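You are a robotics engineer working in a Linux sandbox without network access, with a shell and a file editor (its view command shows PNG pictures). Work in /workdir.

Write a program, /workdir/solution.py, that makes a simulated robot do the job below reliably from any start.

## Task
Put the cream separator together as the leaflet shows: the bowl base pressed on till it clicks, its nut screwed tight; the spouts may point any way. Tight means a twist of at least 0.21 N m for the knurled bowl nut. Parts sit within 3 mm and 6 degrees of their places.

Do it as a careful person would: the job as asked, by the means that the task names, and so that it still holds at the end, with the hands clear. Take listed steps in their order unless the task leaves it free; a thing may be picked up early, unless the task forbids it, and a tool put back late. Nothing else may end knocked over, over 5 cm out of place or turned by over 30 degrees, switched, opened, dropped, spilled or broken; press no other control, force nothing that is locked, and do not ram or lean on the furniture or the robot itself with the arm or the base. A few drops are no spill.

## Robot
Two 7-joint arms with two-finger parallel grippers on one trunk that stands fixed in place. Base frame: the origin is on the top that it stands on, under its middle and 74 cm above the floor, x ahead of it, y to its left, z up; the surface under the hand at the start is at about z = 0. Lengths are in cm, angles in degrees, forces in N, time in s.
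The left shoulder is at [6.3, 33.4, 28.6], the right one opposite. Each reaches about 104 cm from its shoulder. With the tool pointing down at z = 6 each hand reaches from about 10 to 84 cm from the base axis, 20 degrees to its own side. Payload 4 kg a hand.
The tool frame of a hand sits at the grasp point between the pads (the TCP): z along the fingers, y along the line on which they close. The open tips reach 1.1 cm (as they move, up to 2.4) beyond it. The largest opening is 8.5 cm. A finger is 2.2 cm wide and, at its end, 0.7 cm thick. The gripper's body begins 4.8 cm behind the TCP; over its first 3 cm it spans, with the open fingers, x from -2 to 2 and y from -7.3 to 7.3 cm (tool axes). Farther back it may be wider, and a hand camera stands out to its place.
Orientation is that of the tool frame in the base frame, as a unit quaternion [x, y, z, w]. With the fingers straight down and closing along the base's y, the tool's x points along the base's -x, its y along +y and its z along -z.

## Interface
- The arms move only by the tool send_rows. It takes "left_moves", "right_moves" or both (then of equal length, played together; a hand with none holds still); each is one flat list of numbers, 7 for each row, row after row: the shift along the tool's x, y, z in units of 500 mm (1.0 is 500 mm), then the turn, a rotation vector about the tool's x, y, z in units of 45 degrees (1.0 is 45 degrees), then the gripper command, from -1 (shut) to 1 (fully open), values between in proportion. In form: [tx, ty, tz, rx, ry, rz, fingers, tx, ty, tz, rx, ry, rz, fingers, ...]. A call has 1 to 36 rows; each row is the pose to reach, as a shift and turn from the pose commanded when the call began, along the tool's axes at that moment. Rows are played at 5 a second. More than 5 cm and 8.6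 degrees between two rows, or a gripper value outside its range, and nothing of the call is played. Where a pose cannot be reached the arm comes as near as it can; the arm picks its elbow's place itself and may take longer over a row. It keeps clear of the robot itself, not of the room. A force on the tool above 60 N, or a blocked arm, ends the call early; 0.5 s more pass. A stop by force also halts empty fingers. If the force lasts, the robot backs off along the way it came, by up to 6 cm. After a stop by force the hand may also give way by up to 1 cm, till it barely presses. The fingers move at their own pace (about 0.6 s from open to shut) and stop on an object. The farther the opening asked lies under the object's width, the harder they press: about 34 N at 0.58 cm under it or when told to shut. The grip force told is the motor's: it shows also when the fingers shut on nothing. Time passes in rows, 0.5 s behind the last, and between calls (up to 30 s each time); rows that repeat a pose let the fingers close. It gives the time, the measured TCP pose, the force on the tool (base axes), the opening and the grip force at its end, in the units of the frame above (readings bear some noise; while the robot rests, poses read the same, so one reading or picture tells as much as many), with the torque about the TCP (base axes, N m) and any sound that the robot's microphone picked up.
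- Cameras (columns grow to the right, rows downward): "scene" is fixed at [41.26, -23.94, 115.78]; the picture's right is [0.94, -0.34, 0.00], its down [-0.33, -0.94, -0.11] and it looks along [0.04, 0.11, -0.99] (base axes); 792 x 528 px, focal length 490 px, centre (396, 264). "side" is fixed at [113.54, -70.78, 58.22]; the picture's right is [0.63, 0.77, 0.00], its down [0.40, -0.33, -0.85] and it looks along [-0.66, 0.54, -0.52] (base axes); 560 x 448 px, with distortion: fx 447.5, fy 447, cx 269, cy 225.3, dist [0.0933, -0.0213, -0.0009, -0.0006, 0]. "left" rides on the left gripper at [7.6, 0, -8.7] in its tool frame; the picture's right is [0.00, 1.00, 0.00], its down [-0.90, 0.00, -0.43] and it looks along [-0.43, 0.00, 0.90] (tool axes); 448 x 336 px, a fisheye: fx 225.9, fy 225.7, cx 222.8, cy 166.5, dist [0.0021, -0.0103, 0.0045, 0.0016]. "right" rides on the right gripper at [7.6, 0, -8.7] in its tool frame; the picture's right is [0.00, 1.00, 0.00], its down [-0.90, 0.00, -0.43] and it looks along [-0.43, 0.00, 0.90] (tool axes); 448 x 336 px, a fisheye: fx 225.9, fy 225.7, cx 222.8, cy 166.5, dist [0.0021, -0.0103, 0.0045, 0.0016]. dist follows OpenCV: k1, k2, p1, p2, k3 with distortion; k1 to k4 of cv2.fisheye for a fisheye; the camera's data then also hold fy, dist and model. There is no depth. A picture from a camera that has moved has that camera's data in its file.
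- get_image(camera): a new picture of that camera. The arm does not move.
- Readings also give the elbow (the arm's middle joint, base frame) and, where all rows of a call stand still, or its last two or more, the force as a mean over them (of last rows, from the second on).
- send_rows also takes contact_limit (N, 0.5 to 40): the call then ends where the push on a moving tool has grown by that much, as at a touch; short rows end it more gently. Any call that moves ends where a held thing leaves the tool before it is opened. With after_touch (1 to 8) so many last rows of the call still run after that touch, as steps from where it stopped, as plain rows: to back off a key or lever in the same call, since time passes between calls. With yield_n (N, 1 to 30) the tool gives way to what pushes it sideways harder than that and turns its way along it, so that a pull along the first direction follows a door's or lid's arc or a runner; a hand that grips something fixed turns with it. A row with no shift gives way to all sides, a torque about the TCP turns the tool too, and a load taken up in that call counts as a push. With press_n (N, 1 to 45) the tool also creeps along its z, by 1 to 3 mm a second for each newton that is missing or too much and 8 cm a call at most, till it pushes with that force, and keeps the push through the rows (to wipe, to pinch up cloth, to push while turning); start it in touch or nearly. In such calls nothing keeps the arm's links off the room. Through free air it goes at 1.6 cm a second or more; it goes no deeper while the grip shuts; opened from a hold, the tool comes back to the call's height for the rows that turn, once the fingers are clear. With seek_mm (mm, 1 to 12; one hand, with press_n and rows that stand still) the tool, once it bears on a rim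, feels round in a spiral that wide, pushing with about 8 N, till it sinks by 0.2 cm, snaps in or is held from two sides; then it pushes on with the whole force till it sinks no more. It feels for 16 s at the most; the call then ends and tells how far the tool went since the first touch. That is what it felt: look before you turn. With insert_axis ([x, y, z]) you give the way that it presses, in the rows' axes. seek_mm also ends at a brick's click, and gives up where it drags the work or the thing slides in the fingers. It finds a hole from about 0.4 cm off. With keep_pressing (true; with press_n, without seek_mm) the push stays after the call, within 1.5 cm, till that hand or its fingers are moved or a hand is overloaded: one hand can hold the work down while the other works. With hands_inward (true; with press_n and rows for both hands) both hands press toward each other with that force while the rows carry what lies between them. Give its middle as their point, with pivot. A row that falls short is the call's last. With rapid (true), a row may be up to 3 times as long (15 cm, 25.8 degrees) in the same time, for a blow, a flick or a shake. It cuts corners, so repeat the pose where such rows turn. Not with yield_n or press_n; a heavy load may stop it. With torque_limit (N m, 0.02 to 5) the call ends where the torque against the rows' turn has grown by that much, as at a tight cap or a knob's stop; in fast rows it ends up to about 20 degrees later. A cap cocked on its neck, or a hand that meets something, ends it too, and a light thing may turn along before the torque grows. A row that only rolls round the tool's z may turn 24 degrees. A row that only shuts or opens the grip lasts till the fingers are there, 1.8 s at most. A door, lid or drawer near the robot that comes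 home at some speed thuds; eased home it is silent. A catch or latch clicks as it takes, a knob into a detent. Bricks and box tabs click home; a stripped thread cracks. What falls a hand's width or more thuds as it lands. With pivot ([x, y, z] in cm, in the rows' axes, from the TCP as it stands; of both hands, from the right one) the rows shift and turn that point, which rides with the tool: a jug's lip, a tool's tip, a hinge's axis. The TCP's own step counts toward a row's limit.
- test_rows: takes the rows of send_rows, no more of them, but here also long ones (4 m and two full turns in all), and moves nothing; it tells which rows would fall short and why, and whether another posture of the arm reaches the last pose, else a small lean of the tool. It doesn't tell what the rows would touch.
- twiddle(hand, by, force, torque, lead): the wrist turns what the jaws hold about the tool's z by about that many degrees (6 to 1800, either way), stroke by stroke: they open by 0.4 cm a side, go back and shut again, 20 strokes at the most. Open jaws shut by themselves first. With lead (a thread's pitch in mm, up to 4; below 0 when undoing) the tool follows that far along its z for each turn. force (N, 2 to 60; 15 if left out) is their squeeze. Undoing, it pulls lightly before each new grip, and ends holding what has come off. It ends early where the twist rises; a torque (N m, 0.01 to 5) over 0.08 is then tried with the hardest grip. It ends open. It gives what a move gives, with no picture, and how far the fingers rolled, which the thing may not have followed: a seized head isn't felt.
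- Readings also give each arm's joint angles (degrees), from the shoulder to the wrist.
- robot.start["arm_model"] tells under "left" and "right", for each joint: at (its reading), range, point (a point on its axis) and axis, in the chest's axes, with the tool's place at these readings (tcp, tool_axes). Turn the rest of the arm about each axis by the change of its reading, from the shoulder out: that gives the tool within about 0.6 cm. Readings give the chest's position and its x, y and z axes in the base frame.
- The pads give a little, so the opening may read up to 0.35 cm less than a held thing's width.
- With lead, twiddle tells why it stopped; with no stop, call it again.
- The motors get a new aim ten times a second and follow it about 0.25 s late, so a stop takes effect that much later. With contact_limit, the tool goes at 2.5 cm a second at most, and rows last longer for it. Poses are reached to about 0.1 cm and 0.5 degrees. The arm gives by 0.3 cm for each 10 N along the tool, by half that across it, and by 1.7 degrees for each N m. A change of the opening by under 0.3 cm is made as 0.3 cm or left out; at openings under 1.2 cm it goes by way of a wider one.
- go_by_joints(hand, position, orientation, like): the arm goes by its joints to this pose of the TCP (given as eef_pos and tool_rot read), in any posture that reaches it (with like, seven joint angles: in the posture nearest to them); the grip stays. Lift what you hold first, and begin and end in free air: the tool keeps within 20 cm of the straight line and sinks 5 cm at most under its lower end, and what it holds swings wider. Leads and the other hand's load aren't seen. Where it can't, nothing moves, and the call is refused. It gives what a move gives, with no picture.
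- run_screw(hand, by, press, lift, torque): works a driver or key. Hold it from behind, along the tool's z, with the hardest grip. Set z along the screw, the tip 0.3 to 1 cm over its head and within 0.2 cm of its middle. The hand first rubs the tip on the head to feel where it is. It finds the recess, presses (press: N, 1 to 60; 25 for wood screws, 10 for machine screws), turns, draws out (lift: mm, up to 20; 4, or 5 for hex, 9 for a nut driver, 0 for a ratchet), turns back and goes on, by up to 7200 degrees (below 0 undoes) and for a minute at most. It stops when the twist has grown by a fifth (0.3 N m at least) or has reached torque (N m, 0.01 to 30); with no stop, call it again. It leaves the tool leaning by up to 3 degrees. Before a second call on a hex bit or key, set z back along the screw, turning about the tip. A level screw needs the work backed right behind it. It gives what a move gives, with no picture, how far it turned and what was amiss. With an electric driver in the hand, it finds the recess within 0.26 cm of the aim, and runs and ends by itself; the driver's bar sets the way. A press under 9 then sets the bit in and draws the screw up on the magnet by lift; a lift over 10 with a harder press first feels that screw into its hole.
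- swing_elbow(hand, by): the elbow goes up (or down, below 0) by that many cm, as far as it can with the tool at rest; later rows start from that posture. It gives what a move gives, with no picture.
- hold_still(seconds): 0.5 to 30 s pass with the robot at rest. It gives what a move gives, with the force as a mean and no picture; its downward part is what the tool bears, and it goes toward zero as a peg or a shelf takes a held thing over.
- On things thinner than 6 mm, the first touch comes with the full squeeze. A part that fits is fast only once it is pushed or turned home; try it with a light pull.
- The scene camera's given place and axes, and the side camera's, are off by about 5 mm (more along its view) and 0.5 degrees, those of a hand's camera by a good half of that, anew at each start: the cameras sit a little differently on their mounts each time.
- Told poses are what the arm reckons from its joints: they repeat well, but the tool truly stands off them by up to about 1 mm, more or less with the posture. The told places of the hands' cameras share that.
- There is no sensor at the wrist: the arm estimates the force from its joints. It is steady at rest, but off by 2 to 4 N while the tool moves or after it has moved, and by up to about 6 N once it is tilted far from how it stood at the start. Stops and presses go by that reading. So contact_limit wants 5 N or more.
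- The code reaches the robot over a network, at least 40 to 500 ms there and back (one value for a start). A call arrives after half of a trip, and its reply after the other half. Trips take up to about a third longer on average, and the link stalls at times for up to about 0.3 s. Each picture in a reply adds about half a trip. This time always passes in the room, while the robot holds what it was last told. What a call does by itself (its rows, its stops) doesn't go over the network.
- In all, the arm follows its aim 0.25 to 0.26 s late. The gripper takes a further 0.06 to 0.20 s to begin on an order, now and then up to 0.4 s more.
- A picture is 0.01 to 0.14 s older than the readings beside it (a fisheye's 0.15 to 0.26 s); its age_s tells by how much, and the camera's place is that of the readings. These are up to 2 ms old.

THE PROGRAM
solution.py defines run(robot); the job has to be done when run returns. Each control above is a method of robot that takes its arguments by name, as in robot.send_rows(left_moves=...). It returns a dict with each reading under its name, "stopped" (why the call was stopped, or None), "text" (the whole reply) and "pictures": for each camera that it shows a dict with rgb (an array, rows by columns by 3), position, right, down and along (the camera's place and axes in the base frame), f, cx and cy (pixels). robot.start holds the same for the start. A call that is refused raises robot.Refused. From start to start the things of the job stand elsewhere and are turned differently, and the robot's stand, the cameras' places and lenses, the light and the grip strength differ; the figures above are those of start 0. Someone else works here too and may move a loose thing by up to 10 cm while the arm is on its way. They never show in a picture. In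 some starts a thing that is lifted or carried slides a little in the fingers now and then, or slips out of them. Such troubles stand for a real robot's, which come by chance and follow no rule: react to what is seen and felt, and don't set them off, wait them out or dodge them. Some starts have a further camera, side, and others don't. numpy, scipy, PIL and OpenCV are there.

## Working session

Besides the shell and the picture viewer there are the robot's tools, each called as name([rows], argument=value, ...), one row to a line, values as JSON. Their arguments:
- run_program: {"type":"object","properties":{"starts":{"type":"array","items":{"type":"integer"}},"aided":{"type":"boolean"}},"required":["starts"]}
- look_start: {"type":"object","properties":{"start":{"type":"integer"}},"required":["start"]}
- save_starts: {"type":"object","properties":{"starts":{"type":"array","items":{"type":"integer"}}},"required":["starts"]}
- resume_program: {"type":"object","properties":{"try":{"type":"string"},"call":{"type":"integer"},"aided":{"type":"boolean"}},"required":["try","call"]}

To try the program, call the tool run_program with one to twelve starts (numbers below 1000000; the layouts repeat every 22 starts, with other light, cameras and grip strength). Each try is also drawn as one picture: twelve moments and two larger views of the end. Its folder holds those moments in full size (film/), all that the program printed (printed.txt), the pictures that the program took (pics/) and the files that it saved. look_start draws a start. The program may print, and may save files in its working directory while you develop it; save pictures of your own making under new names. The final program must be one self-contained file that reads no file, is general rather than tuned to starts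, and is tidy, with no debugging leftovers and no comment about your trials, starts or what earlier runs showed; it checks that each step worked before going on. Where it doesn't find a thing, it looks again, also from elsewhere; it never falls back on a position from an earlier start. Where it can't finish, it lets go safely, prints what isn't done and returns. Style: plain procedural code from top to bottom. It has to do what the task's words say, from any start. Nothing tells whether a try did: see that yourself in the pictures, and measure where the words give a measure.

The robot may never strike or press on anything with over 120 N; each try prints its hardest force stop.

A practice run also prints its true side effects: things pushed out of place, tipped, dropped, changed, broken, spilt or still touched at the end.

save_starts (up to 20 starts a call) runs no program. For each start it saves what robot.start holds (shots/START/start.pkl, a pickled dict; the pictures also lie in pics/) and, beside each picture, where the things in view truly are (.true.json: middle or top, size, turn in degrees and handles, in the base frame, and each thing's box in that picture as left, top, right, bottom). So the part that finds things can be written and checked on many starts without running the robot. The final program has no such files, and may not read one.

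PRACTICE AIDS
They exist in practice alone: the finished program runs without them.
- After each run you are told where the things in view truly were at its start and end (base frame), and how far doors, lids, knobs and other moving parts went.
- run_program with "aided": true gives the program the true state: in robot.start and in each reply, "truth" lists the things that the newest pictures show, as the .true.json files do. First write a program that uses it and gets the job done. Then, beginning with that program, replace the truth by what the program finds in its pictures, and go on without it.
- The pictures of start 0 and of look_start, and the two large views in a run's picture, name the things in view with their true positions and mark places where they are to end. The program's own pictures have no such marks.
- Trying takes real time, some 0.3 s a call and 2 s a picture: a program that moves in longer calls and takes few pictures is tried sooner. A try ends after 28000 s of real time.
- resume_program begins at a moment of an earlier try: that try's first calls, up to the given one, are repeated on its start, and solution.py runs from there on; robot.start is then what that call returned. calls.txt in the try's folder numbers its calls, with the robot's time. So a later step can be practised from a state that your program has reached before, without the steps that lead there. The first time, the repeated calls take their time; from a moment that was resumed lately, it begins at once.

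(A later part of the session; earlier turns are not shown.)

```bash
cd /workdir; cat dev/p1_head.py dev/p2_vision.py
```

```text
"""Assemble the cream separator in the leaflet's order. Lengths in cm, angles in degrees.

Every part is a solid of revolution. Its pose is a pair (foot, axis): the middle of its
underside and the unit vector along which it stands.
"""
import cv2
import numpy as np
from scipy import ndimage
from scipy.optimize import least_squares
from scipy.spatial.transform import Rotation

UP = np.array([0.0, 0.0, 1.0])
HANDS = ("left", "right")

# outline: half the cross-section as (radius, height), anticlockwise; rings: the edges that show
# in a picture, the plainest from above first; under: those that show from below; paint:
# (radius, height, colour) on the surface, the main colour first.
SHAPES = {
    "housing": dict(
        outline=[(0, 0), (7.6, 0), (7.6, .6), (6.8, .6), (5.6, 5.6), (5.13, 5.6), (5.13, 6),
                 (.8, 6), (.8, 6.3), (.4, 6.3), (.4, 7.2), (0, 7.2)],
        rings=[(5.13, 5.97), (7.6, .6), (.8, 6.2)],
        paint=[(6.2, 3.1, "red"), (7.1, .6, "red"), (2.5, 6, "steel"), (4.5, 6, "steel")]),
    "base": dict(
        outline=[(0, 0), (3.8, 0), (3.8, 1.65), (3.53, 1.65), (3.53, 1.25), (.6, 1.25),
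                 (.6, 10.1), (0, 10.2)],
        rings=[(3.83, 1.65), (3.11, 1.28), (3.53, 1.62), (.58, 1.15), (.55, 10.08)],
        under=[(3.8, 0), (3.83, 1.65), (.4, 0), (.55, 10.08)],
        paint=[(1.5, 1.25, "steel"), (2.5, 1.25, "steel"), (3.3, 1.28, "gasket"), (3.8, .8, "steel"),
               (.6, 5, "steel"), (.6, 7.5, "steel")]),
    "distributor": dict(
        outline=[(.68, 1.2), (2.3, 0), (2.6, 0), (2.6, .33), (1.15, 1.4), (.95, 1.4), (.95, 6),
                 (.68, 6)],
        rings=[(2.59, .33), (.68, 6.05), (.95, 5.97)],
        under=[(2.6, 0), (.68, 1.2)],
        paint=[(1.6, 1.07, "brass"), (2.2, .63, "brass"), (.95, 3.5, "brass"), (1.5, .59, "brass"),
               (.2, 6, "dark")]),
    "disc": dict(
        outline=[(1.07, 1.6), (2.55, 0), (2.8, 0), (2.8, .32), (1.39, 1.72), (1.39, 1.93),
                 (1.07, 1.93)],
        rings=[(2.81, .32), (1.07, 1.93), (1.39, 1.93)],
        under=[(2.8, 0), (2.55, 0), (1.07, 1.6)],
        paint=[(1.8, 1.31, "steel"), (2.4, .72, "steel"), (1.6, 1.03, "steel"), (2.3, .27, "steel")]),
    "necked disc": dict(
        outline=[(1.03, 1.6), (2.55, 0), (2.8, 0), (2.8, .35), (1.28, 1.75), (1.28, 3.4),
                 (1.03, 3.4)],
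        rings=[(2.8, .35), (1.02, 3.45), (1.3, 1.74), (1.26, 3.37)],
        under=[(2.8, 0), (2.55, 0), (1.03, 1.6)],
        paint=[(1.7, 1.36, "copper"), (2.4, .72, "copper"), (1.28, 2.6, "copper"),
               (1.8, .79, "copper")]),
    "hood": dict(
        outline=[(.71, 7.3), (1.5, 7.3), (1.5, 5.8), (3.1, 4.1), (3.1, 0), (3.4, 0), (3.4, 4.18),
                 (1.79, 6), (1.79, 7.8), (.71, 7.8)],
        rings=[(3.41, 4.18), (.72, 7.83), (1.79, 7.75), (1.79, 6), (3.4, .05)],
        under=[(3.4, 0), (3.1, 0)],
        paint=[(1.25, 7.8, "steel"), (2.4, 5.31, "steel"), (3, 4.63, "steel"), (3.1, 1, "steel"),
               (.2, 7.8, "dark")]),
    "nut": dict(
        outline=[(.68, 0), (1.35, 0), (1.35, 1.2), (.68, 1.2)],
        rings=[(1.33, 1.16), (.69, 1.23), (1.36, .06)],
        under=[(1.33, .04), (.69, -.03), (1.36, 1.14)],
        paint=[(1.02, 1.2, "pale brass"), (1.35, .6, "pale brass"), (1.02, 0, "pale brass"),
               (.2, 1.2, "dark")]),
    "skim spout": dict(
        outline=[(5.2, 0), (5.6, 0), (5.6, 7.4), (5.2, 7.4), (5.2, 4.7), (4, 4.95), (4, 4.35),
                 (5.2, 4.2)],
        rings=[(5.62, 7.37), (5.18, 7.32), (4.03, 4.37), (5.6, .05)],
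        paint=[(5.4, 7.4, "blue"), (4.6, 4.83, "blue"), (5.6, 3, "blue"), (5.2, 6, "blue")]),
    "cream spout": dict(
        outline=[(2.62, .8), (4.8, .6), (4.8, 0), (5.1, 0), (5.1, .55), (5.62, .55), (5.62, 4.8),
                 (5.2, 4.8), (5.2, 1.05), (2.62, 1.1)],
        rings=[(5.63, 4.75), (2.63, 1.1), (5.18, 4.7), (5.63, .55)],
        paint=[(3.2, 1.09, "yellow"), (4.4, 1.07, "yellow"), (5.2, 3, "yellow")]),
    "float chamber": dict(
        outline=[(.35, 0), (5.1, 0), (5.1, .55), (5.62, .55), (5.62, 3.4), (5.2, 3.4), (5.2, .82),
                 (2.92, .82), (2.92, 1.45), (2.6, 1.45), (2.6, .82), (.35, .82)],
        rings=[(5.63, 3.35), (2.94, 1.45), (.37, .8), (5.18, 3.3), (5.63, .55)],
        paint=[(1.6, .82, "steel"), (4, .82, "steel"), (5.4, 3.4, "steel")]),
    "float": dict(
        outline=[(0, 0), (2.2, 0), (2.4, .25), (2.4, 1.15), (.68, 1.36), (.68, 2.3), (0, 2.3)],
        rings=[(2.41, 1.15), (.68, 2.28), (.68, 1.37), (2.39, .25)],
        under=[(2.39, .25), (2.41, 1.15)],
        paint=[(.3, 2.3, "red"), (1.2, 1.3, "red"), (2, 1.2, "red"), (1.2, 0, "red")]),
    "tank": dict(
        outline=[(.62, 0), (5.1, 0), (5.1, .55), (6, .55), (7.5, 3.4), (8.25, 7.1), (7.95, 7.1),
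                 (7.2, 3.5), (5.7, .88), (1.2, .88), (1.2, 2), (.62, 2)],
        rings=[(8.25, 7.03), (1.21, 1.98), (.64, 1.98), (1.2, .88), (5.7, .88)],
        paint=[(3, .88, "steel"), (5, .88, "steel"), (7.55, 5.2, "steel"), (.92, 2, "pale brass")]),
    "tap plug": dict(
        outline=[(0, 0), (.5, 0), (.58, 1.3), (1.02, 1.35), (1.02, 1.65), (.58, 2), (.58, 5.3),
                 (1.07, 5.47), (1.07, 7.05), (.8, 7.33), (0, 7.33)],
        rings=[(1.09, 7.06), (1.06, 5.47), (.8, 7.36), (1.01, 1.66), (.58, 2)],
        paint=[(.58, 2.6, "pale brass"), (.58, 3.6, "pale brass"), (.8, 1.83, "pale brass"),
               (.4, 7.33, "slate"), (1.07, 6.2, "slate")]),
    "pipe": dict(outline=[(0, 0), (1.5, 0), (1.5, 6.8), (0, 6.8)]),
    "peg": dict(outline=[(0, 0), (1.15, 0), (1.15, 4.2), (.9, 4.2), (.9, 5.1), (0, 5.1)]),
    "post": dict(outline=[(0, 0), (7, 0), (7, 39), (0, 39)]),
}
# A spout's pipe: its height, and the mix of log(R/G), log(G/B) and brightness in which it stands out.
PIPES = {"skim spout": (5.3, (-1, -1, -.2)), "cream spout": (1.4, (1, 1, 1))}
RACK_HEIGHT = {"disc": 2.62, "tap plug": 1.4}
BOARD_HEIGHT, PEG_SPACING = 1.2, 7.55

# Colours as stretches (from, to, width) in log(R/G), log(G/B), with grey at the origin.
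WOOD = np.array([.115, .14])
COLOURS = {
    "steel": ((-.04, -.04), (.025, .04), .045),
    "slate": ((-.04, -.07), (.02, .02), .05),
    "brass": ((.14, .34), (.36, 1.3), .07),
    "pale brass": ((.11, .24), (.36, 1.2), .07),
    "yellow": ((.11, .33), (.2, 1.1), .07),
    "copper": ((.33, .26), (.85, 1), .11),
    "red": ((.35, .05), (1.4, .35), .13),
    "gasket": ((.17, .01), (.8, .15), .08),
    "blue": ((-.14, -.1), (-1.2, -.6), .1),
}

# width: what the jaws hold; grip: how far over the part's foot; depth: how far the fingertips
# go beyond that; wall: the radius at which a wide part is held by its wall; seat: the foot's
# height in the finished separator; entry: the foot's height where it first meets a close fit.
PARTS = {
    "base": dict(width=1.2, grip=6.5, depth=1, seat=6.45, entry=7.2),
    "distributor": dict(width=1.9, grip=4.2, depth=1, seat=7.7, entry=15.5),
    "disc": dict(width=5.6, grip=.16, depth=1.05, seat=7.95, entry=15),
    "necked disc": dict(width=2.55, grip=2.7, depth=.8, seat=11.35, entry=15),
    "hood": dict(width=3.6, grip=7, depth=.75, seat=7.7, entry=13.5),
    "nut": dict(width=2.7, grip=.75, depth=.45, seat=15.5, entry=16.7),
    "skim spout": dict(width=.4, grip=6.4, depth=1, wall=5.4, seat=5.62, entry=8),
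    "cream spout": dict(width=.4, grip=3.2, depth=1, wall=5.4, seat=12.42, entry=13.5),
    "float chamber": dict(width=.4, grip=2.2, depth=1, wall=5.4, seat=16.62, entry=17.3),
    "float": dict(width=1.35, grip=1.95, depth=.42, seat=17.5, entry=18.2),
    "tank": dict(width=2.4, grip=1.6, depth=.5, seat=19.42, entry=20.2),
    "tap plug": dict(width=2.15, grip=6.2, depth=1, seat=20.4, entry=21.6),
}
# Where the first hand holds a part that lies or is upside down, to pass it to the other.
PASSING_GRIPS = {
    "base": dict(width=7.6, grip=.8, depth=.8),
    "distributor": dict(width=5.2, grip=.16, depth=1),
    "disc": dict(width=5.6, grip=.16, depth=1.05),
    "necked disc": dict(width=5.6, grip=.17, depth=1.05),
    "hood": dict(width=6.8, grip=1.5, depth=1.2),
    "float": dict(width=4.8, grip=.6, depth=.6),
    "tap plug": dict(width=1.16, grip=3.3, depth=.8),
}
# How a part that lies too near the separator for that is taken by its two ends, to move it away.
END_GRIPS = {"tap plug": dict(width=7.33, grip=3.67, depth=.6, turn=90)}
DISCS, DISC_PITCH = 7, .5
THREAD_PITCH, NUT_TORQUE = .2, .3
ORDER = ["base", "distributor", *["disc"] * DISCS, "necked disc", "hood", "nut", "skim spout",
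         "cream spout", "float chamber", "float", "tank", "tap plug"]
FASTENED = ("base", "nut")
FULL_OPENING = 8.5
WHOLE_TABLE = (0, 95, -95, 95)
MEETING_POINT = np.array([46.0, 0.0, 42.0])

# How freely a fit may shift (cm) and turn (degrees) a pose, along and about three axes.
LEVEL, ANY_WAY = (1, 1, 0, 0, 0, 0), (1, 1, 1, 10, 10, 10)


# ------------------------------------------------------------------ geometry

def unit(v):
    return v / np.maximum(np.linalg.norm(v, axis=-1, keepdims=True), 1e-9)


def heading(angle):
    return np.array([np.cos(np.radians(angle)), np.sin(np.radians(angle)), 0.0])


def bearing(v):
    return float(np.degrees(np.arctan2(v[1], v[0])))


def apart(a, b):
    """The level distance between two points."""
    return float(np.hypot(a[0] - b[0], a[1] - b[1]))


def turn_by(vector):
    return Rotation.from_rotvec(vector, degrees=True).as_matrix()


def angle_between(a, b):
    return float(np.degrees(np.arccos(np.clip(a @ b, -1, 1))))


def frame_of(axis):
    side = unit(np.cross([0, 1, 0] if abs(axis[1]) < .9 else [1, 0, 0], axis))
    return np.column_stack([side, np.cross(axis, side), axis])


def circle(radius, height, count):
    a = np.arange(count) * 2 * np.pi / count
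    return np.column_stack([radius * np.cos(a), radius * np.sin(a), np.full(count, float(height))])


def size_of(kind):
    """The part's greatest radius and its height."""
    return np.max(SHAPES[kind]["outline"], axis=0)


def is_wide(kind):
    return size_of(kind)[0] > 5


def surface_points(kind, pose, step=1.0):
    """Points all over the part at this pose."""
    outline = np.array(SHAPES[kind]["outline"], float)
    rings = [circle(*(a + (b - a) * share), int(8 + 4 * a[0] / step)) for a, b in zip(outline, outline[1:])
             for share in np.linspace(0, 1, int(np.linalg.norm(b - a) / step) + 2)]
    return pose[0] + np.vstack(rings) @ frame_of(pose[1]).T


def paint_of(kind):
    """The part's coloured rings as (radius, height, colour, the surface's normal)."""
    shape = SHAPES[kind]
    if "spots" not in shape:
        starts = np.array(shape["outline"], float)
        spans = np.roll(starts, -1, 0) - starts
        shape["spots"] = []
        for radius, height, colour in shape["paint"]:
            offsets = (radius, height) - starts
            shares = np.clip((offsets * spans).sum(1) / (spans ** 2).sum(1), 0, 1)
            dr, dz = unit(spans[np.argmin(np.linalg.norm(offsets - shares[:, None] * spans, axis=1))])
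            shape["spots"].append((radius, height, colour, (0, 1) if colour == "dark" else (dz, -dr)))
    return shape["spots"]


def section_of(kind):
    """The cross-section as a mask of 50 cells to the cm, a little inside the true surface."""
    shape = SHAPES[kind]
    if "section" not in shape:
        mask = np.zeros((600, 500), np.uint8)
        cv2.fillPoly(mask, [np.round(np.array(shape["outline"]) * 50).astype(np.int32)], 1)
        whole = np.pad(np.hstack([mask[:, ::-1], mask]), ((4, 0), (0, 0)))
        shape["section"] = cv2.erode(whole, np.ones((7, 7), np.uint8))[4:, 500:] > 0
    return shape["section"]


def fingertip(gap):
    """How far the tips reach beyond the TCP at this opening."""
    return 2.4 - 5.7 + np.sqrt(5.7 ** 2 - (gap / 2 - .6) ** 2)


def box_points(low, high, step):
    spans = [np.linspace(a, b, int(np.ceil((b - a) / step)) + 1) for a, b in zip(low, high)]
    return np.stack(np.meshgrid(*spans, indexing="ij"), -1).reshape(-1, 3)


def gripper_boxes(gap):
    """Fingers, their links and the palm as boxes (low corner, high corner) in the tool frame."""
    tip, half = fingertip(gap), gap / 2
    boxes = [((-2, -6.5 - .1 * gap, -7.8), (2, 6.5 + .1 * gap, -4.8))]
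    for width, inner, outer, back, front in ((1.1, half, half + .75, tip - 2, tip),
                                             (1.1, half, half + 1.4, tip - 3.8, tip - 2),
                                             (1.6, half + .3, half + 2.6, tip - 5, tip - 3.8),
                                             (2, half * .4, 5 + .25 * gap, -4.8, tip - 5)):
        boxes.append(((-width, inner, back), (width, outer, front)))
        boxes.append(((-width, -outer, back), (width, -inner, front)))
    return boxes


# ------------------------------------------------------------------ pictures

def project(view, points):
    x, y, z = np.moveaxis((points - view["eye"]) @ view["axes"], -1, 0)
    k = view["dist"]
    if view["model"] == "fisheye":
        r = np.maximum(np.hypot(x, y), 1e-9)
        t = np.minimum(np.arctan2(r, z), 1.4)
        s = t * t
        scale = t * (1 + s * (k[0] + s * (k[1] + s * (k[2] + s * k[3])))) / r
        u, v = x * scale, y * scale
    else:
        a, b = x / np.maximum(z, 1e-3), y / np.maximum(z, 1e-3)
        s = np.minimum(a * a + b * b, 1.5)
        scale = 1 + s * (k[0] + s * (k[1] + s * k[4]))
        u = a * scale + 2 * k[2] * a * b + k[3] * (s + 2 * a * a)
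        v = b * scale + 2 * k[3] * a * b + k[2] * (s + 2 * b * b)
    return np.stack([view["cx"] + view["fx"] * u, view["cy"] + view["fy"] * v], -1)


def sample(image, pixels, method=cv2.INTER_LINEAR):
    grid = np.clip(pixels, -9, 2000).astype(np.float32).reshape(len(pixels), -1, 2)
    values = cv2.remap(image, grid[..., 0], grid[..., 1], method)
    return values.reshape(pixels.shape[:-1] + image.shape[2:])


def chroma_of(rgb):
    log = np.log(cv2.GaussianBlur(rgb.astype(np.float32), (0, 0), .6) + 8)
    return log[..., :2] - log[..., 1:], log.mean(-1)


def white_balance(rgb):
    """A camera's colour cast and the wood's brightness, from the grey and the wood it shows."""
    chroma, light = chroma_of(rgb)
    lit = (light > 4.1) & (light < 5.45)
    bins = np.arange(-.305, .45, .01)
    counts = np.histogram2d(*chroma[lit].T, bins=[bins, bins])[0]
    counts = np.sqrt(ndimage.gaussian_filter(counts, 1.5))
    both = (counts * ndimage.shift(counts, -WOOD / .01, order=1))[15:46, 15:46]
    cast = (np.array(np.unravel_index(np.argmax(both), both.shape)) - 15) * .01
    wooden = lit & (np.linalg.norm(chroma - cast - WOOD, axis=-1) < .05)
    return cast, float(np.median(light[wooden if wooden.any() else lit]))


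def slopes_of(image):
    return cv2.Scharr(image, cv2.CV_32F, 1, 0) / 32, cv2.Scharr(image, cv2.CV_32F, 0, 1) / 32


def edge_field(gx, gy, floor):
    """Edge direction as a doubled angle; its length is near 1 at a clear edge and 0 elsewhere."""
    xx, yy, xy = (gx * gx).sum(-1), (gy * gy).sum(-1), (gx * gy).sum(-1)
    return np.stack([xx - yy, 2 * xy], -1) / (xx + yy + floor * floor)[..., None]
< truncated lines 315-388 >
        radius = np.sqrt(np.maximum(((rays - foot) ** 2).sum(-1) - height ** 2, 0))
        cells = np.clip(height * 50 + .5, 0, 599), np.clip(radius * 50 + .5, 0, 499)
        seen &= ~section_of(kind)[cells[0].astype(int), cells[1].astype(int)].any(1)
    return seen


def visible_edges(view, kind, pose, others=()):
    """Points on the part's rings and side contours, with tangents, in the part's frame."""
    foot, axis = pose
    frame = frame_of(axis)
    eye = (view["eye"] - foot) @ frame
    points, tangents = [], []
    shape = SHAPES[kind]
    for radius, height in shape.get("under", shape["rings"]) if eye[2] < 0 else shape["rings"]:
        ring = circle(radius, height, int(16 + 14 * radius))
        points.append(ring)
        tangents.append(unit(np.cross(UP, ring)))
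    outline = np.array(shape["outline"], float)
    for (r0, z0), (r1, z1) in zip(outline, outline[1:]):
        if z1 - z0 < .9 or r1 == 0:
            continue
        cosine = (r0 + (r1 - r0) / (z1 - z0) * (eye[2] - z0)) / max(np.hypot(*eye[:2]), 1e-6)
        if abs(cosine) < .9:
            for side in (-1, 1):
                out = heading(bearing(eye) + side * np.degrees(np.arccos(cosine)))
                low, high = r0 * out + z0 * UP, r1 * out + z1 * UP
                shares = np.linspace(0, 1, int(3 * (z1 - z0)) + 2)[1:-1, None]
                points.append(low + shares * (high - low))
                tangents.append(np.tile(unit(high - low), (len(shares), 1)))
    points, tangents = np.vstack(points), np.vstack(tangents)
    seen = in_sight(view, foot + points @ frame.T, [(kind, pose), *others])
    return points[seen], tangents[seen]


def pixels_and_normals(view, points, tangents):
    pixels = project(view, points)
    along = unit(project(view, points + .02 * tangents) - pixels)
    return pixels, np.stack([along[..., 1], -along[..., 0]], -1)


def edge_agreement(view, pixels, normals):
    field = sample(view["edges"], pixels)
    x, y = normals[..., 0], normals[..., 1]
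    return field[..., 0] * (x * x - y * y) + field[..., 1] * 2 * x * y


def nearest_edges(view, pixels, normals, reach):
    """For each pixel the offset along its normal to the best edge, and that edge's weight."""
    steps = np.arange(-reach - .25, reach + .3, .25)
    line = pixels[:, None] + normals[:, None] * steps[None, :, None]
    gx, gy = (sample(view[name], line, cv2.INTER_CUBIC) for name in ("gx", "gy"))
    across = np.linalg.norm(gx * normals[:, None, :1] + gy * normals[:, None, 1:], axis=-1)
    peaks = (across[:, 1:-1] > across[:, :-2]) & (across[:, 1:-1] >= across[:, 2:])
    best = np.argmax(peaks * across[:, 1:-1] * np.exp(-.5 * (steps[1:-1] / reach) ** 2), 1) + 1
    index = np.arange(len(pixels))
    before, top, after = (across[index, best + k] for k in (-1, 0, 1))
    offsets = steps[best] + .125 * (before - after) / np.minimum(before - 2 * top + after, -1e-6)
    offsets = np.where(peaks.any(1), offsets, 0)
    agreement = edge_agreement(view, line[index, best], normals)
    return offsets, np.where(peaks.any(1), np.clip(agreement, 0, 1), 0)


def moved(pose, change, axes, pivot):
    """The pose shifted and turned (change: six numbers along axes) about a point on its axis."""
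    foot, axis = pose
    new_axis = turn_by(axes @ change[3:]) @ axis
    return foot + pivot * (axis - new_axis) + axes @ change[:3], new_axis


def fit_pose(views, kind, pose, freedom, axes=np.eye(3), pivot=0.0, others=()):
    """Pull the part's edges onto the pictures'; freedom is how far each of six numbers may go."""
    freedom = np.asarray(freedom, float)
    change = np.zeros(6)
    for reach in (2.5, 1.75, 1.25, 1.25):
        now = moved(pose, change, axes, pivot)
        frame, centre = frame_of(now[1]), now[0] + pivot * now[1]
        rows = []
        for view in views:
            points, tangents = visible_edges(view, kind, now, others)
            if len(points) < 12:
                continue
            arms = (points - pivot * UP) @ frame.T
            pixels, normals = pixels_and_normals(view, centre + arms, tangents @ frame.T)
            motions = [*axes.T, *(np.radians(np.cross(line, arms)) for line in axes.T)]
            slopes = [((project(view, centre + arms + .01 * motion) - pixels) * normals).sum(-1) / .01
                      for motion in motions]
            rows.append(np.column_stack([*slopes, *nearest_edges(view, pixels, normals, reach)]))
        if not rows:
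            break
        rows = np.vstack(rows)
        slope, offsets, weights = rows[:, :6] * freedom, rows[:, 6], rows[:, 7]
        step = np.zeros(6)
        for _ in range(6):
            trust = weights / (1 + ((offsets - slope @ step) / (.35 * reach)) ** 2)
            step = np.linalg.solve(slope.T @ (slope * trust[:, None]) + np.eye(6),
                                   slope.T @ (trust * offsets) - change / np.maximum(freedom, 1e-9))
        change += step * freedom
    return moved(pose, change, axes, pivot)


def visible_paint(view, kind, pose, others=()):
    """For each colour the points of the part that show it to the camera."""
    frame, painted = frame_of(pose[1]), {}
    for radius, height, colour, normal in paint_of(kind):
        spots = pose[0] + circle(radius, height, 20) @ frame.T
        facing = (unit(view["eye"] - spots) * (circle(*normal, 20) @ frame.T)).sum(1)
        spots = spots[facing > (.7 if colour == "dark" else .3)]
        # A hole shows dark only while the table closes it from below.
        if len(spots) > 3 and (colour != "dark" or pose[0][2] < 2):
            painted.setdefault(colour, []).extend(spots[in_sight(view, spots, [(kind, pose), *others])])
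    return {colour: np.array(spots) for colour, spots in painted.items() if len(spots) > 3}


def match_of(views, kind, pose, others=()):
    """How well the pictures show the part at this pose, by edges and colours, from 0 to 1."""
    foot, frame = pose[0], frame_of(pose[1])
    edges, shares = [], {}
    for view in views:
        points, tangents = visible_edges(view, kind, pose, others)
        if len(points) < 20:
            continue
        pixels, normals = pixels_and_normals(view, foot + points @ frame.T, tangents @ frame.T)
        offsets, weights = nearest_edges(view, pixels, normals, 1.5)
        edges.extend(weights * np.exp(-.5 * (offsets / .9) ** 2))
        for colour, spots in visible_paint(view, kind, pose, others).items():
            shares.setdefault(colour, []).extend(sample(colour_map(view, colour), project(view, spots)))
    colours = [np.mean(match) for match in shares.values()]
    return float(np.sqrt(np.mean(edges) * (np.mean(colours) + min(colours)) / 2)) if colours else 0.0


def edge_scores(views, kind, pose, changes, axes=np.eye(3), pivot=0.0, others=()):
    """How well the part's edges lie on the pictures' after each of these changes of its pose."""
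    frame = frame_of(pose[1])
    turns = turn_by(changes[:, 3:] @ axes.T).transpose(0, 2, 1)
    centres = pose[0] + pivot * pose[1] + changes[:, :3] @ axes.T
    scores = np.zeros(len(changes))
    for view in views:
        points, tangents = visible_edges(view, kind, pose, others)
        if len(points) >= 20:
            thin = slice(None, None, 1 + len(points) // 120)
            arms, tangents = (points[thin] - pivot * UP) @ frame.T, tangents[thin] @ frame.T
            for first in range(0, len(changes), 2000):
                some = slice(first, first + 2000)
                pixels, normals = pixels_and_normals(view, centres[some, None] + arms @ turns[some],
                                                     tangents @ turns[some])
                scores[some] += edge_agreement(view, pixels, normals).mean(1)
    return scores


def colour_scores(views, kind, pose, shifts):
    """How well the part's colours lie on the pictures' after each of these shifts."""
    scores = np.zeros(len(shifts))
    for view in views:
        painted = visible_paint(view, kind, pose)
        for colour, spots in painted.items():
            pixels = project(view, shifts[:, None] + spots[::1 + len(spots) // 16])
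            scores += sample(colour_map(view, colour), pixels).mean(1) / len(painted)
    return scores


def changes_within(spans):
    ranges = [np.arange(-int(far / step), int(far / step) + 1) * step for far, step in spans]
    return np.stack(np.meshgrid(*ranges, indexing="ij"), -1)


def search_pose(views, kind, pose, spans, freedom, axes=np.eye(3), pivot=0.0, others=()):
    """The best pose within spans (six pairs: how far, in what steps) of this one, and its match."""
    changes = changes_within(spans)
    flat = changes.reshape(-1, 6)
    scores = edge_scores(views, kind, pose, flat, axes, pivot, others).reshape(changes.shape[:-1])
    peaks = np.flatnonzero(scores == ndimage.maximum_filter(scores, 3))
    results = []
    for peak in peaks[np.argsort(-scores.ravel()[peaks])[:3]]:
        start = moved(pose, flat[peak], axes, pivot)
        fitted = fit_pose(views, kind, start, freedom, axes, pivot, others)
        results.append((fitted, match_of(views, kind, fitted, others)))
    return max(results, key=lambda result: result[1])


def plan_view(view, area, cell, height):
    """Where the cells of a level grid at this height lie in the picture."""
    key = (area, cell, round(height * 2) / 2)
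    if key not in view["maps"]:
        x, y = np.arange(area[0], area[1], cell), np.arange(area[2], area[3], cell)
        grid = np.stack(np.broadcast_arrays(x[:, None], y[None, :], key[2]), -1)
        view["maps"][key] = project(view, grid).astype(np.float32)
    return view["maps"][key]


def ring_kernel(radius, cell):
    """A ring-shaped weight, and the doubled angle of its normal, on a grid."""
    half = int(radius / cell) + 2
    x, y = np.indices((2 * half + 1, 2 * half + 1)) - half
    weight = np.clip(1 - abs(np.hypot(x, y) - radius / cell), 0, 1)
    angle = 2 * np.arctan2(x, y)
    return weight / weight.sum(), np.cos(angle), np.sin(angle)


def find_standing(view, kind, area, level, cell=.25, count=4):
    """Parts of this kind standing at this level within area (x0, x1, y0, y1), as (pose, match)."""
    edges, colours = 0, []
    for radius, height in SHAPES[kind]["rings"][:2]:
        flat = sample(view["image"], plan_view(view, area, cell, level + height))
        field = edge_field(*slopes_of(cv2.GaussianBlur(flat, (0, 0), .7)), 30 * cell)
        weight, cosine, sine = ring_kernel(radius, cell)
        edges += (cv2.filter2D(field[..., 0], -1, weight * cosine)
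                  + cv2.filter2D(field[..., 1], -1, weight * sine)) / 2
    for radius, height, colour, normal in paint_of(kind):
        if normal[1] > -.1:
            flat = sample(colour_map(view, colour), plan_view(view, area, cell, level + height))
            colours.append(cv2.filter2D(flat, -1, ring_kernel(radius, cell)[0]))
    scores = np.maximum(edges, 0) * np.mean(colours, 0)
    peaks = np.argwhere((scores == ndimage.maximum_filter(scores, int(2.5 / cell))) & (scores > .06))
    found = []
    for i, j in peaks[np.argsort(-scores[tuple(peaks.T)])[:count]]:
        foot = np.array([area[0] + i * cell, area[2] + j * cell, level])
        pose = fit_pose([view], kind, (foot, UP), LEVEL)
        found.append((pose, match_of([view], kind, pose)))
    return sorted(found, key=lambda result: -result[1])


def silhouette(view, solids):
    mask = np.zeros(view["free"].shape, np.uint8)
    for kind, pose in solids:
        pixels = np.clip(project(view, surface_points(kind, pose, 2)), -999, 999)
        cv2.fillConvexPoly(mask, cv2.convexHull(np.round(pixels).astype(np.int32)), 1)
    return mask


def coloured_places(views, kind, area, top, known, count):
    """Compact places in space where all views see the part's colour, apart from the known solids."""
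    cell = .5
    spans = np.arange(area[0], area[1], cell), np.arange(area[2], area[3], cell), np.arange(.5, top, cell)
    grid = np.stack(np.meshgrid(*spans, indexing="ij"), -1)
    votes, voters = 0, 0
    for view in views:
        pixels = project(view, grid.reshape(len(grid), -1, 3))
        seen = sample(view["free"] * (1 - silhouette(view, known)), pixels)
        votes += seen * sample(colour_map(view, SHAPES[kind]["paint"][0][2]), pixels)
        voters += seen
    solid = ((votes / np.maximum(voters, 2)) ** 4).reshape(grid.shape[:-1])
    blur = np.clip(size_of(kind)[0] / 2, 1, 1.4) / cell
    density = ndimage.gaussian_filter(solid, blur, mode=("nearest", "nearest", "constant"))
    density -= 1.5 * ndimage.gaussian_filter(density, (3 * blur, 3 * blur, 0), mode="nearest")
    peaks = np.argwhere((density == ndimage.maximum_filter(density, 7)) & (density > .02))
    return grid[tuple(peaks[np.argsort(-density[tuple(peaks.T)])[:count]].T)]


def stands_out(views, kind, pose, known):
    """The share of the part's surroundings in the pictures that hasn't its own colour."""
    shares = []
    for view in views:
        own = silhouette(view, [(kind, pose)])
        inner, outer = (cv2.dilate(own, np.ones((size, size), np.uint8)) for size in (7, 17))
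        border = (outer > inner) & (view["free"] > silhouette(view, known))
        shares.extend(1 - colour_map(view, SHAPES[kind]["paint"][0][2])[border])
    return float(np.mean(shares)) if shares else 1.0


def best_shift(views, kind, pose, changes):
    """The score of the best of these shifts of the pose, and the pose so shifted."""
    colours = colour_scores(views, kind, pose, changes[:, :3])
    likely = np.argsort(-colours)[:150]
    scores = colours[likely] + edge_scores(views, kind, pose, changes[likely])
    return scores.max(), (pose[0] + changes[likely[np.argmax(scores)], :3], pose[1])


def find_fallen(views, kind, place, others):
    """The part near this place, whichever way it lies, as (pose, match)."""
    pivot = size_of(kind)[1] * .45
    near = changes_within([(1.65, .4)] * 2 + [(1.6, .5)] + [(0, 1)] * 3).reshape(-1, 6)
    level = changes_within([(pivot + 1.3, .4)] * 2 + [(0, 1)] * 4).reshape(-1, 6)
    count, aloft, on_table = int(np.clip(100 * pivot, 100, 250)), [], []
    for index, height in enumerate(np.linspace(1, -1, count)):
        slant = np.sqrt(1 - height ** 2)
        axis = slant * heading(137.5 * index) + height * UP
        foot = place - pivot * axis
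        aloft.append(best_shift(views, kind, (foot, axis), near))
        if place[2] < 9:
            resting = np.max(np.dot(SHAPES[kind]["outline"], (slant, -height)))
            on_table.append(best_shift(views, kind, (np.r_[foot[:2], resting], axis), level))
    results = []
    for _, pose in [guess for guesses in (aloft, on_table)
                    for guess in sorted(guesses, key=lambda guess: -guess[0])[:count // 20]]:
        for _ in range(3):
            pose = fit_pose(views, kind, pose, ANY_WAY, pivot=pivot, others=others)
        results.append((pose, match_of(views, kind, pose, others)))
    return max(results, key=lambda result: result[1])
```

```bash
cd /workdir; cat dev/p3_motion.py
```

```text
# ------------------------------------------------------------------ moving the arms
# A stance is the TCP's x, y, z, then the bearing of the camera's side of the hand, the lean
# of the fingers toward that side and their roll across it.

def stance(position, yaw, lean=0.0, roll=0.0):
    return np.array([*position, yaw, lean, roll], float)


def raised(pose, by):
    return pose + (0, 0, by, 0, 0, 0)


def at_height(pose, z):
    return raised(pose, z - pose[2])


def tool_axes(pose):
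    level = np.column_stack([heading(pose[3]), heading(pose[3] - 90), -UP])
    return level @ turn_by([0, pose[4], 0]) @ turn_by([pose[5], 0, 0])


def other_hand(hand):
    return HANDS[hand == "left"]


def shoulder_of(job, hand):
    return np.add(job["arms"][hand]["point"][1], job["reading"]["chest position"])


def outward(job, hand, position):
    return bearing(position[:3] - shoulder_of(job, hand))


def gap_of(job, hand):
    return job["reading"][hand + "_finger_gap"]


def stance_of(position, axes, near):
    """The stance with these tool axes whose bearing is nearest to the given one."""
    yaw, lean, roll = Rotation.from_matrix(axes * (1, -1, -1)).as_euler("ZYX", degrees=True)
    return stance(position, yaw + 360 * round((near - yaw) / 360), -lean, roll)


def measured(job, hand):
    """The hand's stance as read, its bearing counted the way that the wrist is wound."""
    reading = job["reading"]
    position = np.array(reading[hand + "_eef_pos"], float)
    axes = Rotation.from_quat(reading[hand + "_tool_rot"]).as_matrix()
    wrist = reading[hand + "_joint angles"][6] * (1 if hand == "right" else -1)
    upright = axes[2, 2] < -.8 or hand not in job["aim"]
    return stance_of(position, axes, outward(job, hand, position) + wrist if upright else job["aim"][hand][3])


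def wrist_offset(job, hand, pose):
    """From the shoulder to the wrist at this stance, and how far that can be at most."""
    arm = job["arms"][hand]
    shoulder, elbow, wrist = (np.array(arm["point"][k]) for k in (1, 3, 5))
    point = pose[:3] - tool_axes(pose)[:, 2] * np.linalg.norm(wrist - arm["tcp"])
    return (point - shoulder_of(job, hand),
            np.linalg.norm(elbow - shoulder) + np.linalg.norm(wrist - elbow) - 1.5)


def elbow_bend(offset, full):
    return 2 * np.degrees(np.arccos(min(np.linalg.norm(offset) / (full + 1.5), 1)))


def reach_margin(job, hand, pose):
    """How far (cm) the wrist is from the ends of the arm's reach and of its own joints."""
    offset, full = wrist_offset(job, hand, pose)
    other = shoulder_of(job, other_hand(hand))
    room = min(apart(point, other) for point in (pose[:3], offset + shoulder_of(job, hand)))
    twist = 140 - abs(pose[3] - bearing(offset))
    forearm = turn_by(elbow_bend(offset, full) / 2 * unit(np.cross(UP, offset))) @ unit(offset)
    flex = 116 - angle_between(forearm, tool_axes(pose)[:, 2])
    span = np.linalg.norm(offset)
    return min(full - span, span - 24, np.hypot(*offset[:2]) - 21, room - 25, twist / 4, flex / 2)


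def within_reach(job, hand, pose):
    """The stance, shifted level as far as the arm's reach makes it necessary."""
    offset, full = wrist_offset(job, hand, pose)
    radius = np.hypot(*offset[:2])
    allowed = np.clip(radius, 21, np.sqrt(max(full ** 2 - offset[2] ** 2, 25 ** 2)))
    return pose + (*(offset[:2] * (allowed / radius - 1)), 0, 0, 0, 0)


def tilted_to_reach(job, hand, pose):
    """The stance, with the fingers tilted toward or from the shoulder if only that reaches it."""
    way = np.radians(outward(job, hand, pose) - pose[3])
    choices = [pose + (0, 0, 0, 0, tilt * np.cos(way), tilt * np.sin(way)) for tilt in (0, 8, -8, 15, -15, 22, 30)]
    return max(choices, key=lambda choice: min(reach_margin(job, hand, choice), 1))


def command(job, control, **arguments):
    """Call one of the robot's controls and keep its reading. Gives why it stopped, or None."""
    try:
        job["reading"] = control(**arguments)
    except job["robot"].Refused:
        return "refused"
    job["clicked"] |= any(sound in job["reading"]["text"] for sound in ("snap", "click"))
    return job["reading"]["stopped"]


def rows_from(start, poses, gap):
    axes = tool_axes(start)
    grip = float(np.clip(2 * gap / FULL_OPENING - 1, -1, 1))
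    rows = []
    for pose in poses:
        turn = Rotation.from_matrix(axes.T @ tool_axes(pose)).as_rotvec(degrees=True)
        rows += [*((pose[:3] - start[:3]) @ axes / 50), *(turn / 45), grip]
    return [float(number) for number in rows]


def path_between(start, end, step):
    """Stances from start to end, at most step cm apart, easing in and out."""
    turn = np.abs(end[3:] - start[3:]).sum()
    length = max(np.linalg.norm(end[:3] - start[:3]) / step, turn / 8)
    if length < .01:
        return []
    if length <= 2:
        paces = np.ones(int(np.ceil(length)))
    else:
        paces = np.r_[.5, np.ones(int(np.ceil(length - 1))), .5]
    return [start + (end - start) * share for share in np.cumsum(paces) / paces.sum()]


def move(job, hand, *waypoints, step=4.0, rest=0, **options):
    """Move through the waypoints. Gives why the hand stopped short, or None."""
    poses, last = [], job["aim"][hand]
    for waypoint in waypoints:
        poses += path_between(last, waypoint, step)
        last = waypoint
    poses += [last] * max(rest, not poses)
    while poses:
        start = job["aim"][hand]
        count = min(36, len(poses))
        while abs(poses[count - 1][3] - start[3]) > 160:
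            count -= 1
        rows = rows_from(start, poses[:count], job["opening"][hand])
        stopped = command(job, job["robot"].send_rows, **{hand + "_moves": rows}, **options)
        end, poses, now = poses[count - 1], poses[count:], measured(job, hand)
        miss = np.abs(now - end)
        if not stopped and "out of reach" in job["reading"]["text"] and miss[:3].max() > .25:
            stopped = "fell short"
        if stopped or "press_n" in options or miss[:3].max() > .8 or miss[3:].max() > 3:
            plumb = np.abs(end - start)[[0, 1, 3, 4, 5]].max() < .01 and "seek_mm" not in options
            job["aim"][hand] = at_height(end, now[2]) if plumb and miss[:2].max() < .5 else now
            return stopped or (None if "press_n" in options else "fell short")
        if "contact_limit" in options or np.linalg.norm((end - start)[:3]) < 2:
            job["aim"][hand] = end
        else:
            job["aim"][hand] = end + (now - end) * np.where(miss > (.15, .15, .15, .6, .6, .6), 1, .25)
    return None


def feel_to(job, hand, target, step=.5):
    """Go straight to the target unless something is in the way. Tells if it got there."""
    for _ in range(4):
        before = job["aim"][hand]
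        stopped = move(job, hand, target, step=step, contact_limit=7)
        if not stopped:
            return True
        if np.linalg.norm((job["aim"][hand] - before)[:3]) < .12 or "left the tool" in stopped:
            break
        step = min(step, .15)
    return False


def lower(job, hand, z, step=.5):
    return feel_to(job, hand, at_height(job["aim"][hand], z), step)


def set_opening(job, hand, gap):
    job["opening"][hand] = gap
    return move(job, hand, rest=2)


def take_view(job, camera):
    return view_from(job, camera, job["robot"].get_image(camera=camera)["pictures"][camera])


def view_from(job, camera, picture):
    if camera not in job["balance"]:
        job["balance"][camera] = white_balance(picture["rgb"])
    mount = job["mount"].get(camera, np.zeros(6))
    if camera not in HANDS:
        return make_view(picture, job["balance"][camera], mount)
    now = measured(job, camera)
    return make_view(picture, job["balance"][camera], mount, (now[:3], tool_axes(now)),
                     gap_of(job, camera))


# ------------------------------------------------------------------ keeping clear of things

def distance_table(kind):
    """Distance to the part, below 0 inside it, over radius 0..20 and height -15..40, 10 cells to the cm."""
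    shape = SHAPES[kind]
    if "distance" not in shape:
        mask = np.ones((550, 200), np.uint8)
        cv2.fillPoly(mask, [np.round((np.array(shape["outline"]) + (0, 15)) * 10).astype(np.int32)], 0)
        shape["distance"] = (ndimage.distance_transform_edt(mask) - ndimage.distance_transform_edt(1 - mask)) / 10
    return shape["distance"]


def clearances(points, solids):
    """How far each point is from the nearest of the solids."""
    least = np.full(len(points), 10.0)
    for kind, (foot, axis) in solids:
        height = (points - foot) @ axis
        radius = np.sqrt(np.maximum(((points - foot) ** 2).sum(-1) - height ** 2, 0))
        cells = np.clip(height * 10 + 150.5, 0, 549), np.clip(radius * 10 + .5, 0, 199)
        least = np.minimum(least, distance_table(kind)[cells[0].astype(int), cells[1].astype(int)])
    return least


def hand_points(gap):
    """Points on the gripper, its camera and the wrist, in the tool's frame."""
    boxes = [*gripper_boxes(gap), ((3, -2.5, -12), (10, 2.5, -6.5))]
    points = [box_points(low, high, 1.5) for low, high in boxes]
    return np.vstack(points + [circle(4.8, z, 14) for z in np.arange(-34, -7, 2.0)])


def solids_of(thing):
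    solids = [(thing["kind"], thing["pose"])]
    if "pipe" in thing:
        foot, axis = thing["pose"]
        way = unit(np.cross(axis, heading(thing["pipe"] - 90)))
        solids.append(("pipe", (foot + 5.4 * way + PIPES[thing["kind"]][0] * axis, way)))
    return solids


def stack_solids(job):
    return [solid for thing in job["stack"] for solid in solids_of(thing)]


def known_solids(job, but=None):
    return [solid for thing in job["stack"] + job["loose"] if thing is not but for solid in solids_of(thing)]


def obstacles(job, but=None):
    posts = [np.zeros(3)] + [shoulder_of(job, hand) * (1, 1, 0) for hand in HANDS]
    return known_solids(job, but) + job["pegs"] + [("post", (foot, UP)) for foot in posts]


def stack_top(job):
    return max((thing["pose"][0][2] + size_of(thing["kind"])[1] for thing in job["stack"]), default=0)


def clear_height(points, pose, solids):
    """How high the TCP must be at this stance for these points of the tool to be over everything."""
    cloud = pose[:3] + points @ tool_axes(pose).T
    lift = 1.2 - cloud[:, 2].min()
    for kind, (foot, axis) in solids:
        tilt = np.hypot(*axis[:2])
        for radius, height in SHAPES[kind]["outline"]:
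            centre = foot + axis * height
            near = np.hypot(*(cloud - centre)[:, :2].T) < radius + 2.3 + tilt
            if near.any():
                lift = max(lift, centre[2] + radius * tilt + 1.2 - cloud[near, 2].min())
    return pose[2] + lift


def travel(job, hand, target, load=(), but=None):
    """Bring the hand and its load (points of the tool) to the target, rising only where it must."""
    start, solids = job["aim"][hand], known_solids(job, but) + job["pegs"]
    points = np.vstack([hand_points(gap_of(job, hand)), hand_points(job["opening"][hand]), *load])
    legs = max(np.linalg.norm((target - start)[:2]) / 3.8, np.abs(target - start)[3:].sum() / 7.9)
    stops = [start + (target - start) * share for share in np.linspace(0, 1, int(legs) + 2)]
    heights = [max(start[2], clear_height(points, within_reach(job, hand, stop), solids)) for stop in stops]
    heights = np.maximum.accumulate(np.maximum(heights, heights[1:] + [target[2]]))
    for index in range(len(stops) - 2, 0, -1):
        heights[index] = max(heights[index], heights[index + 1] - 6)
    route = [within_reach(job, hand, at_height(stop, z)) for stop, z in zip(stops, heights)]
    return move(job, hand, *route, within_reach(job, hand, target), rest=1)
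```

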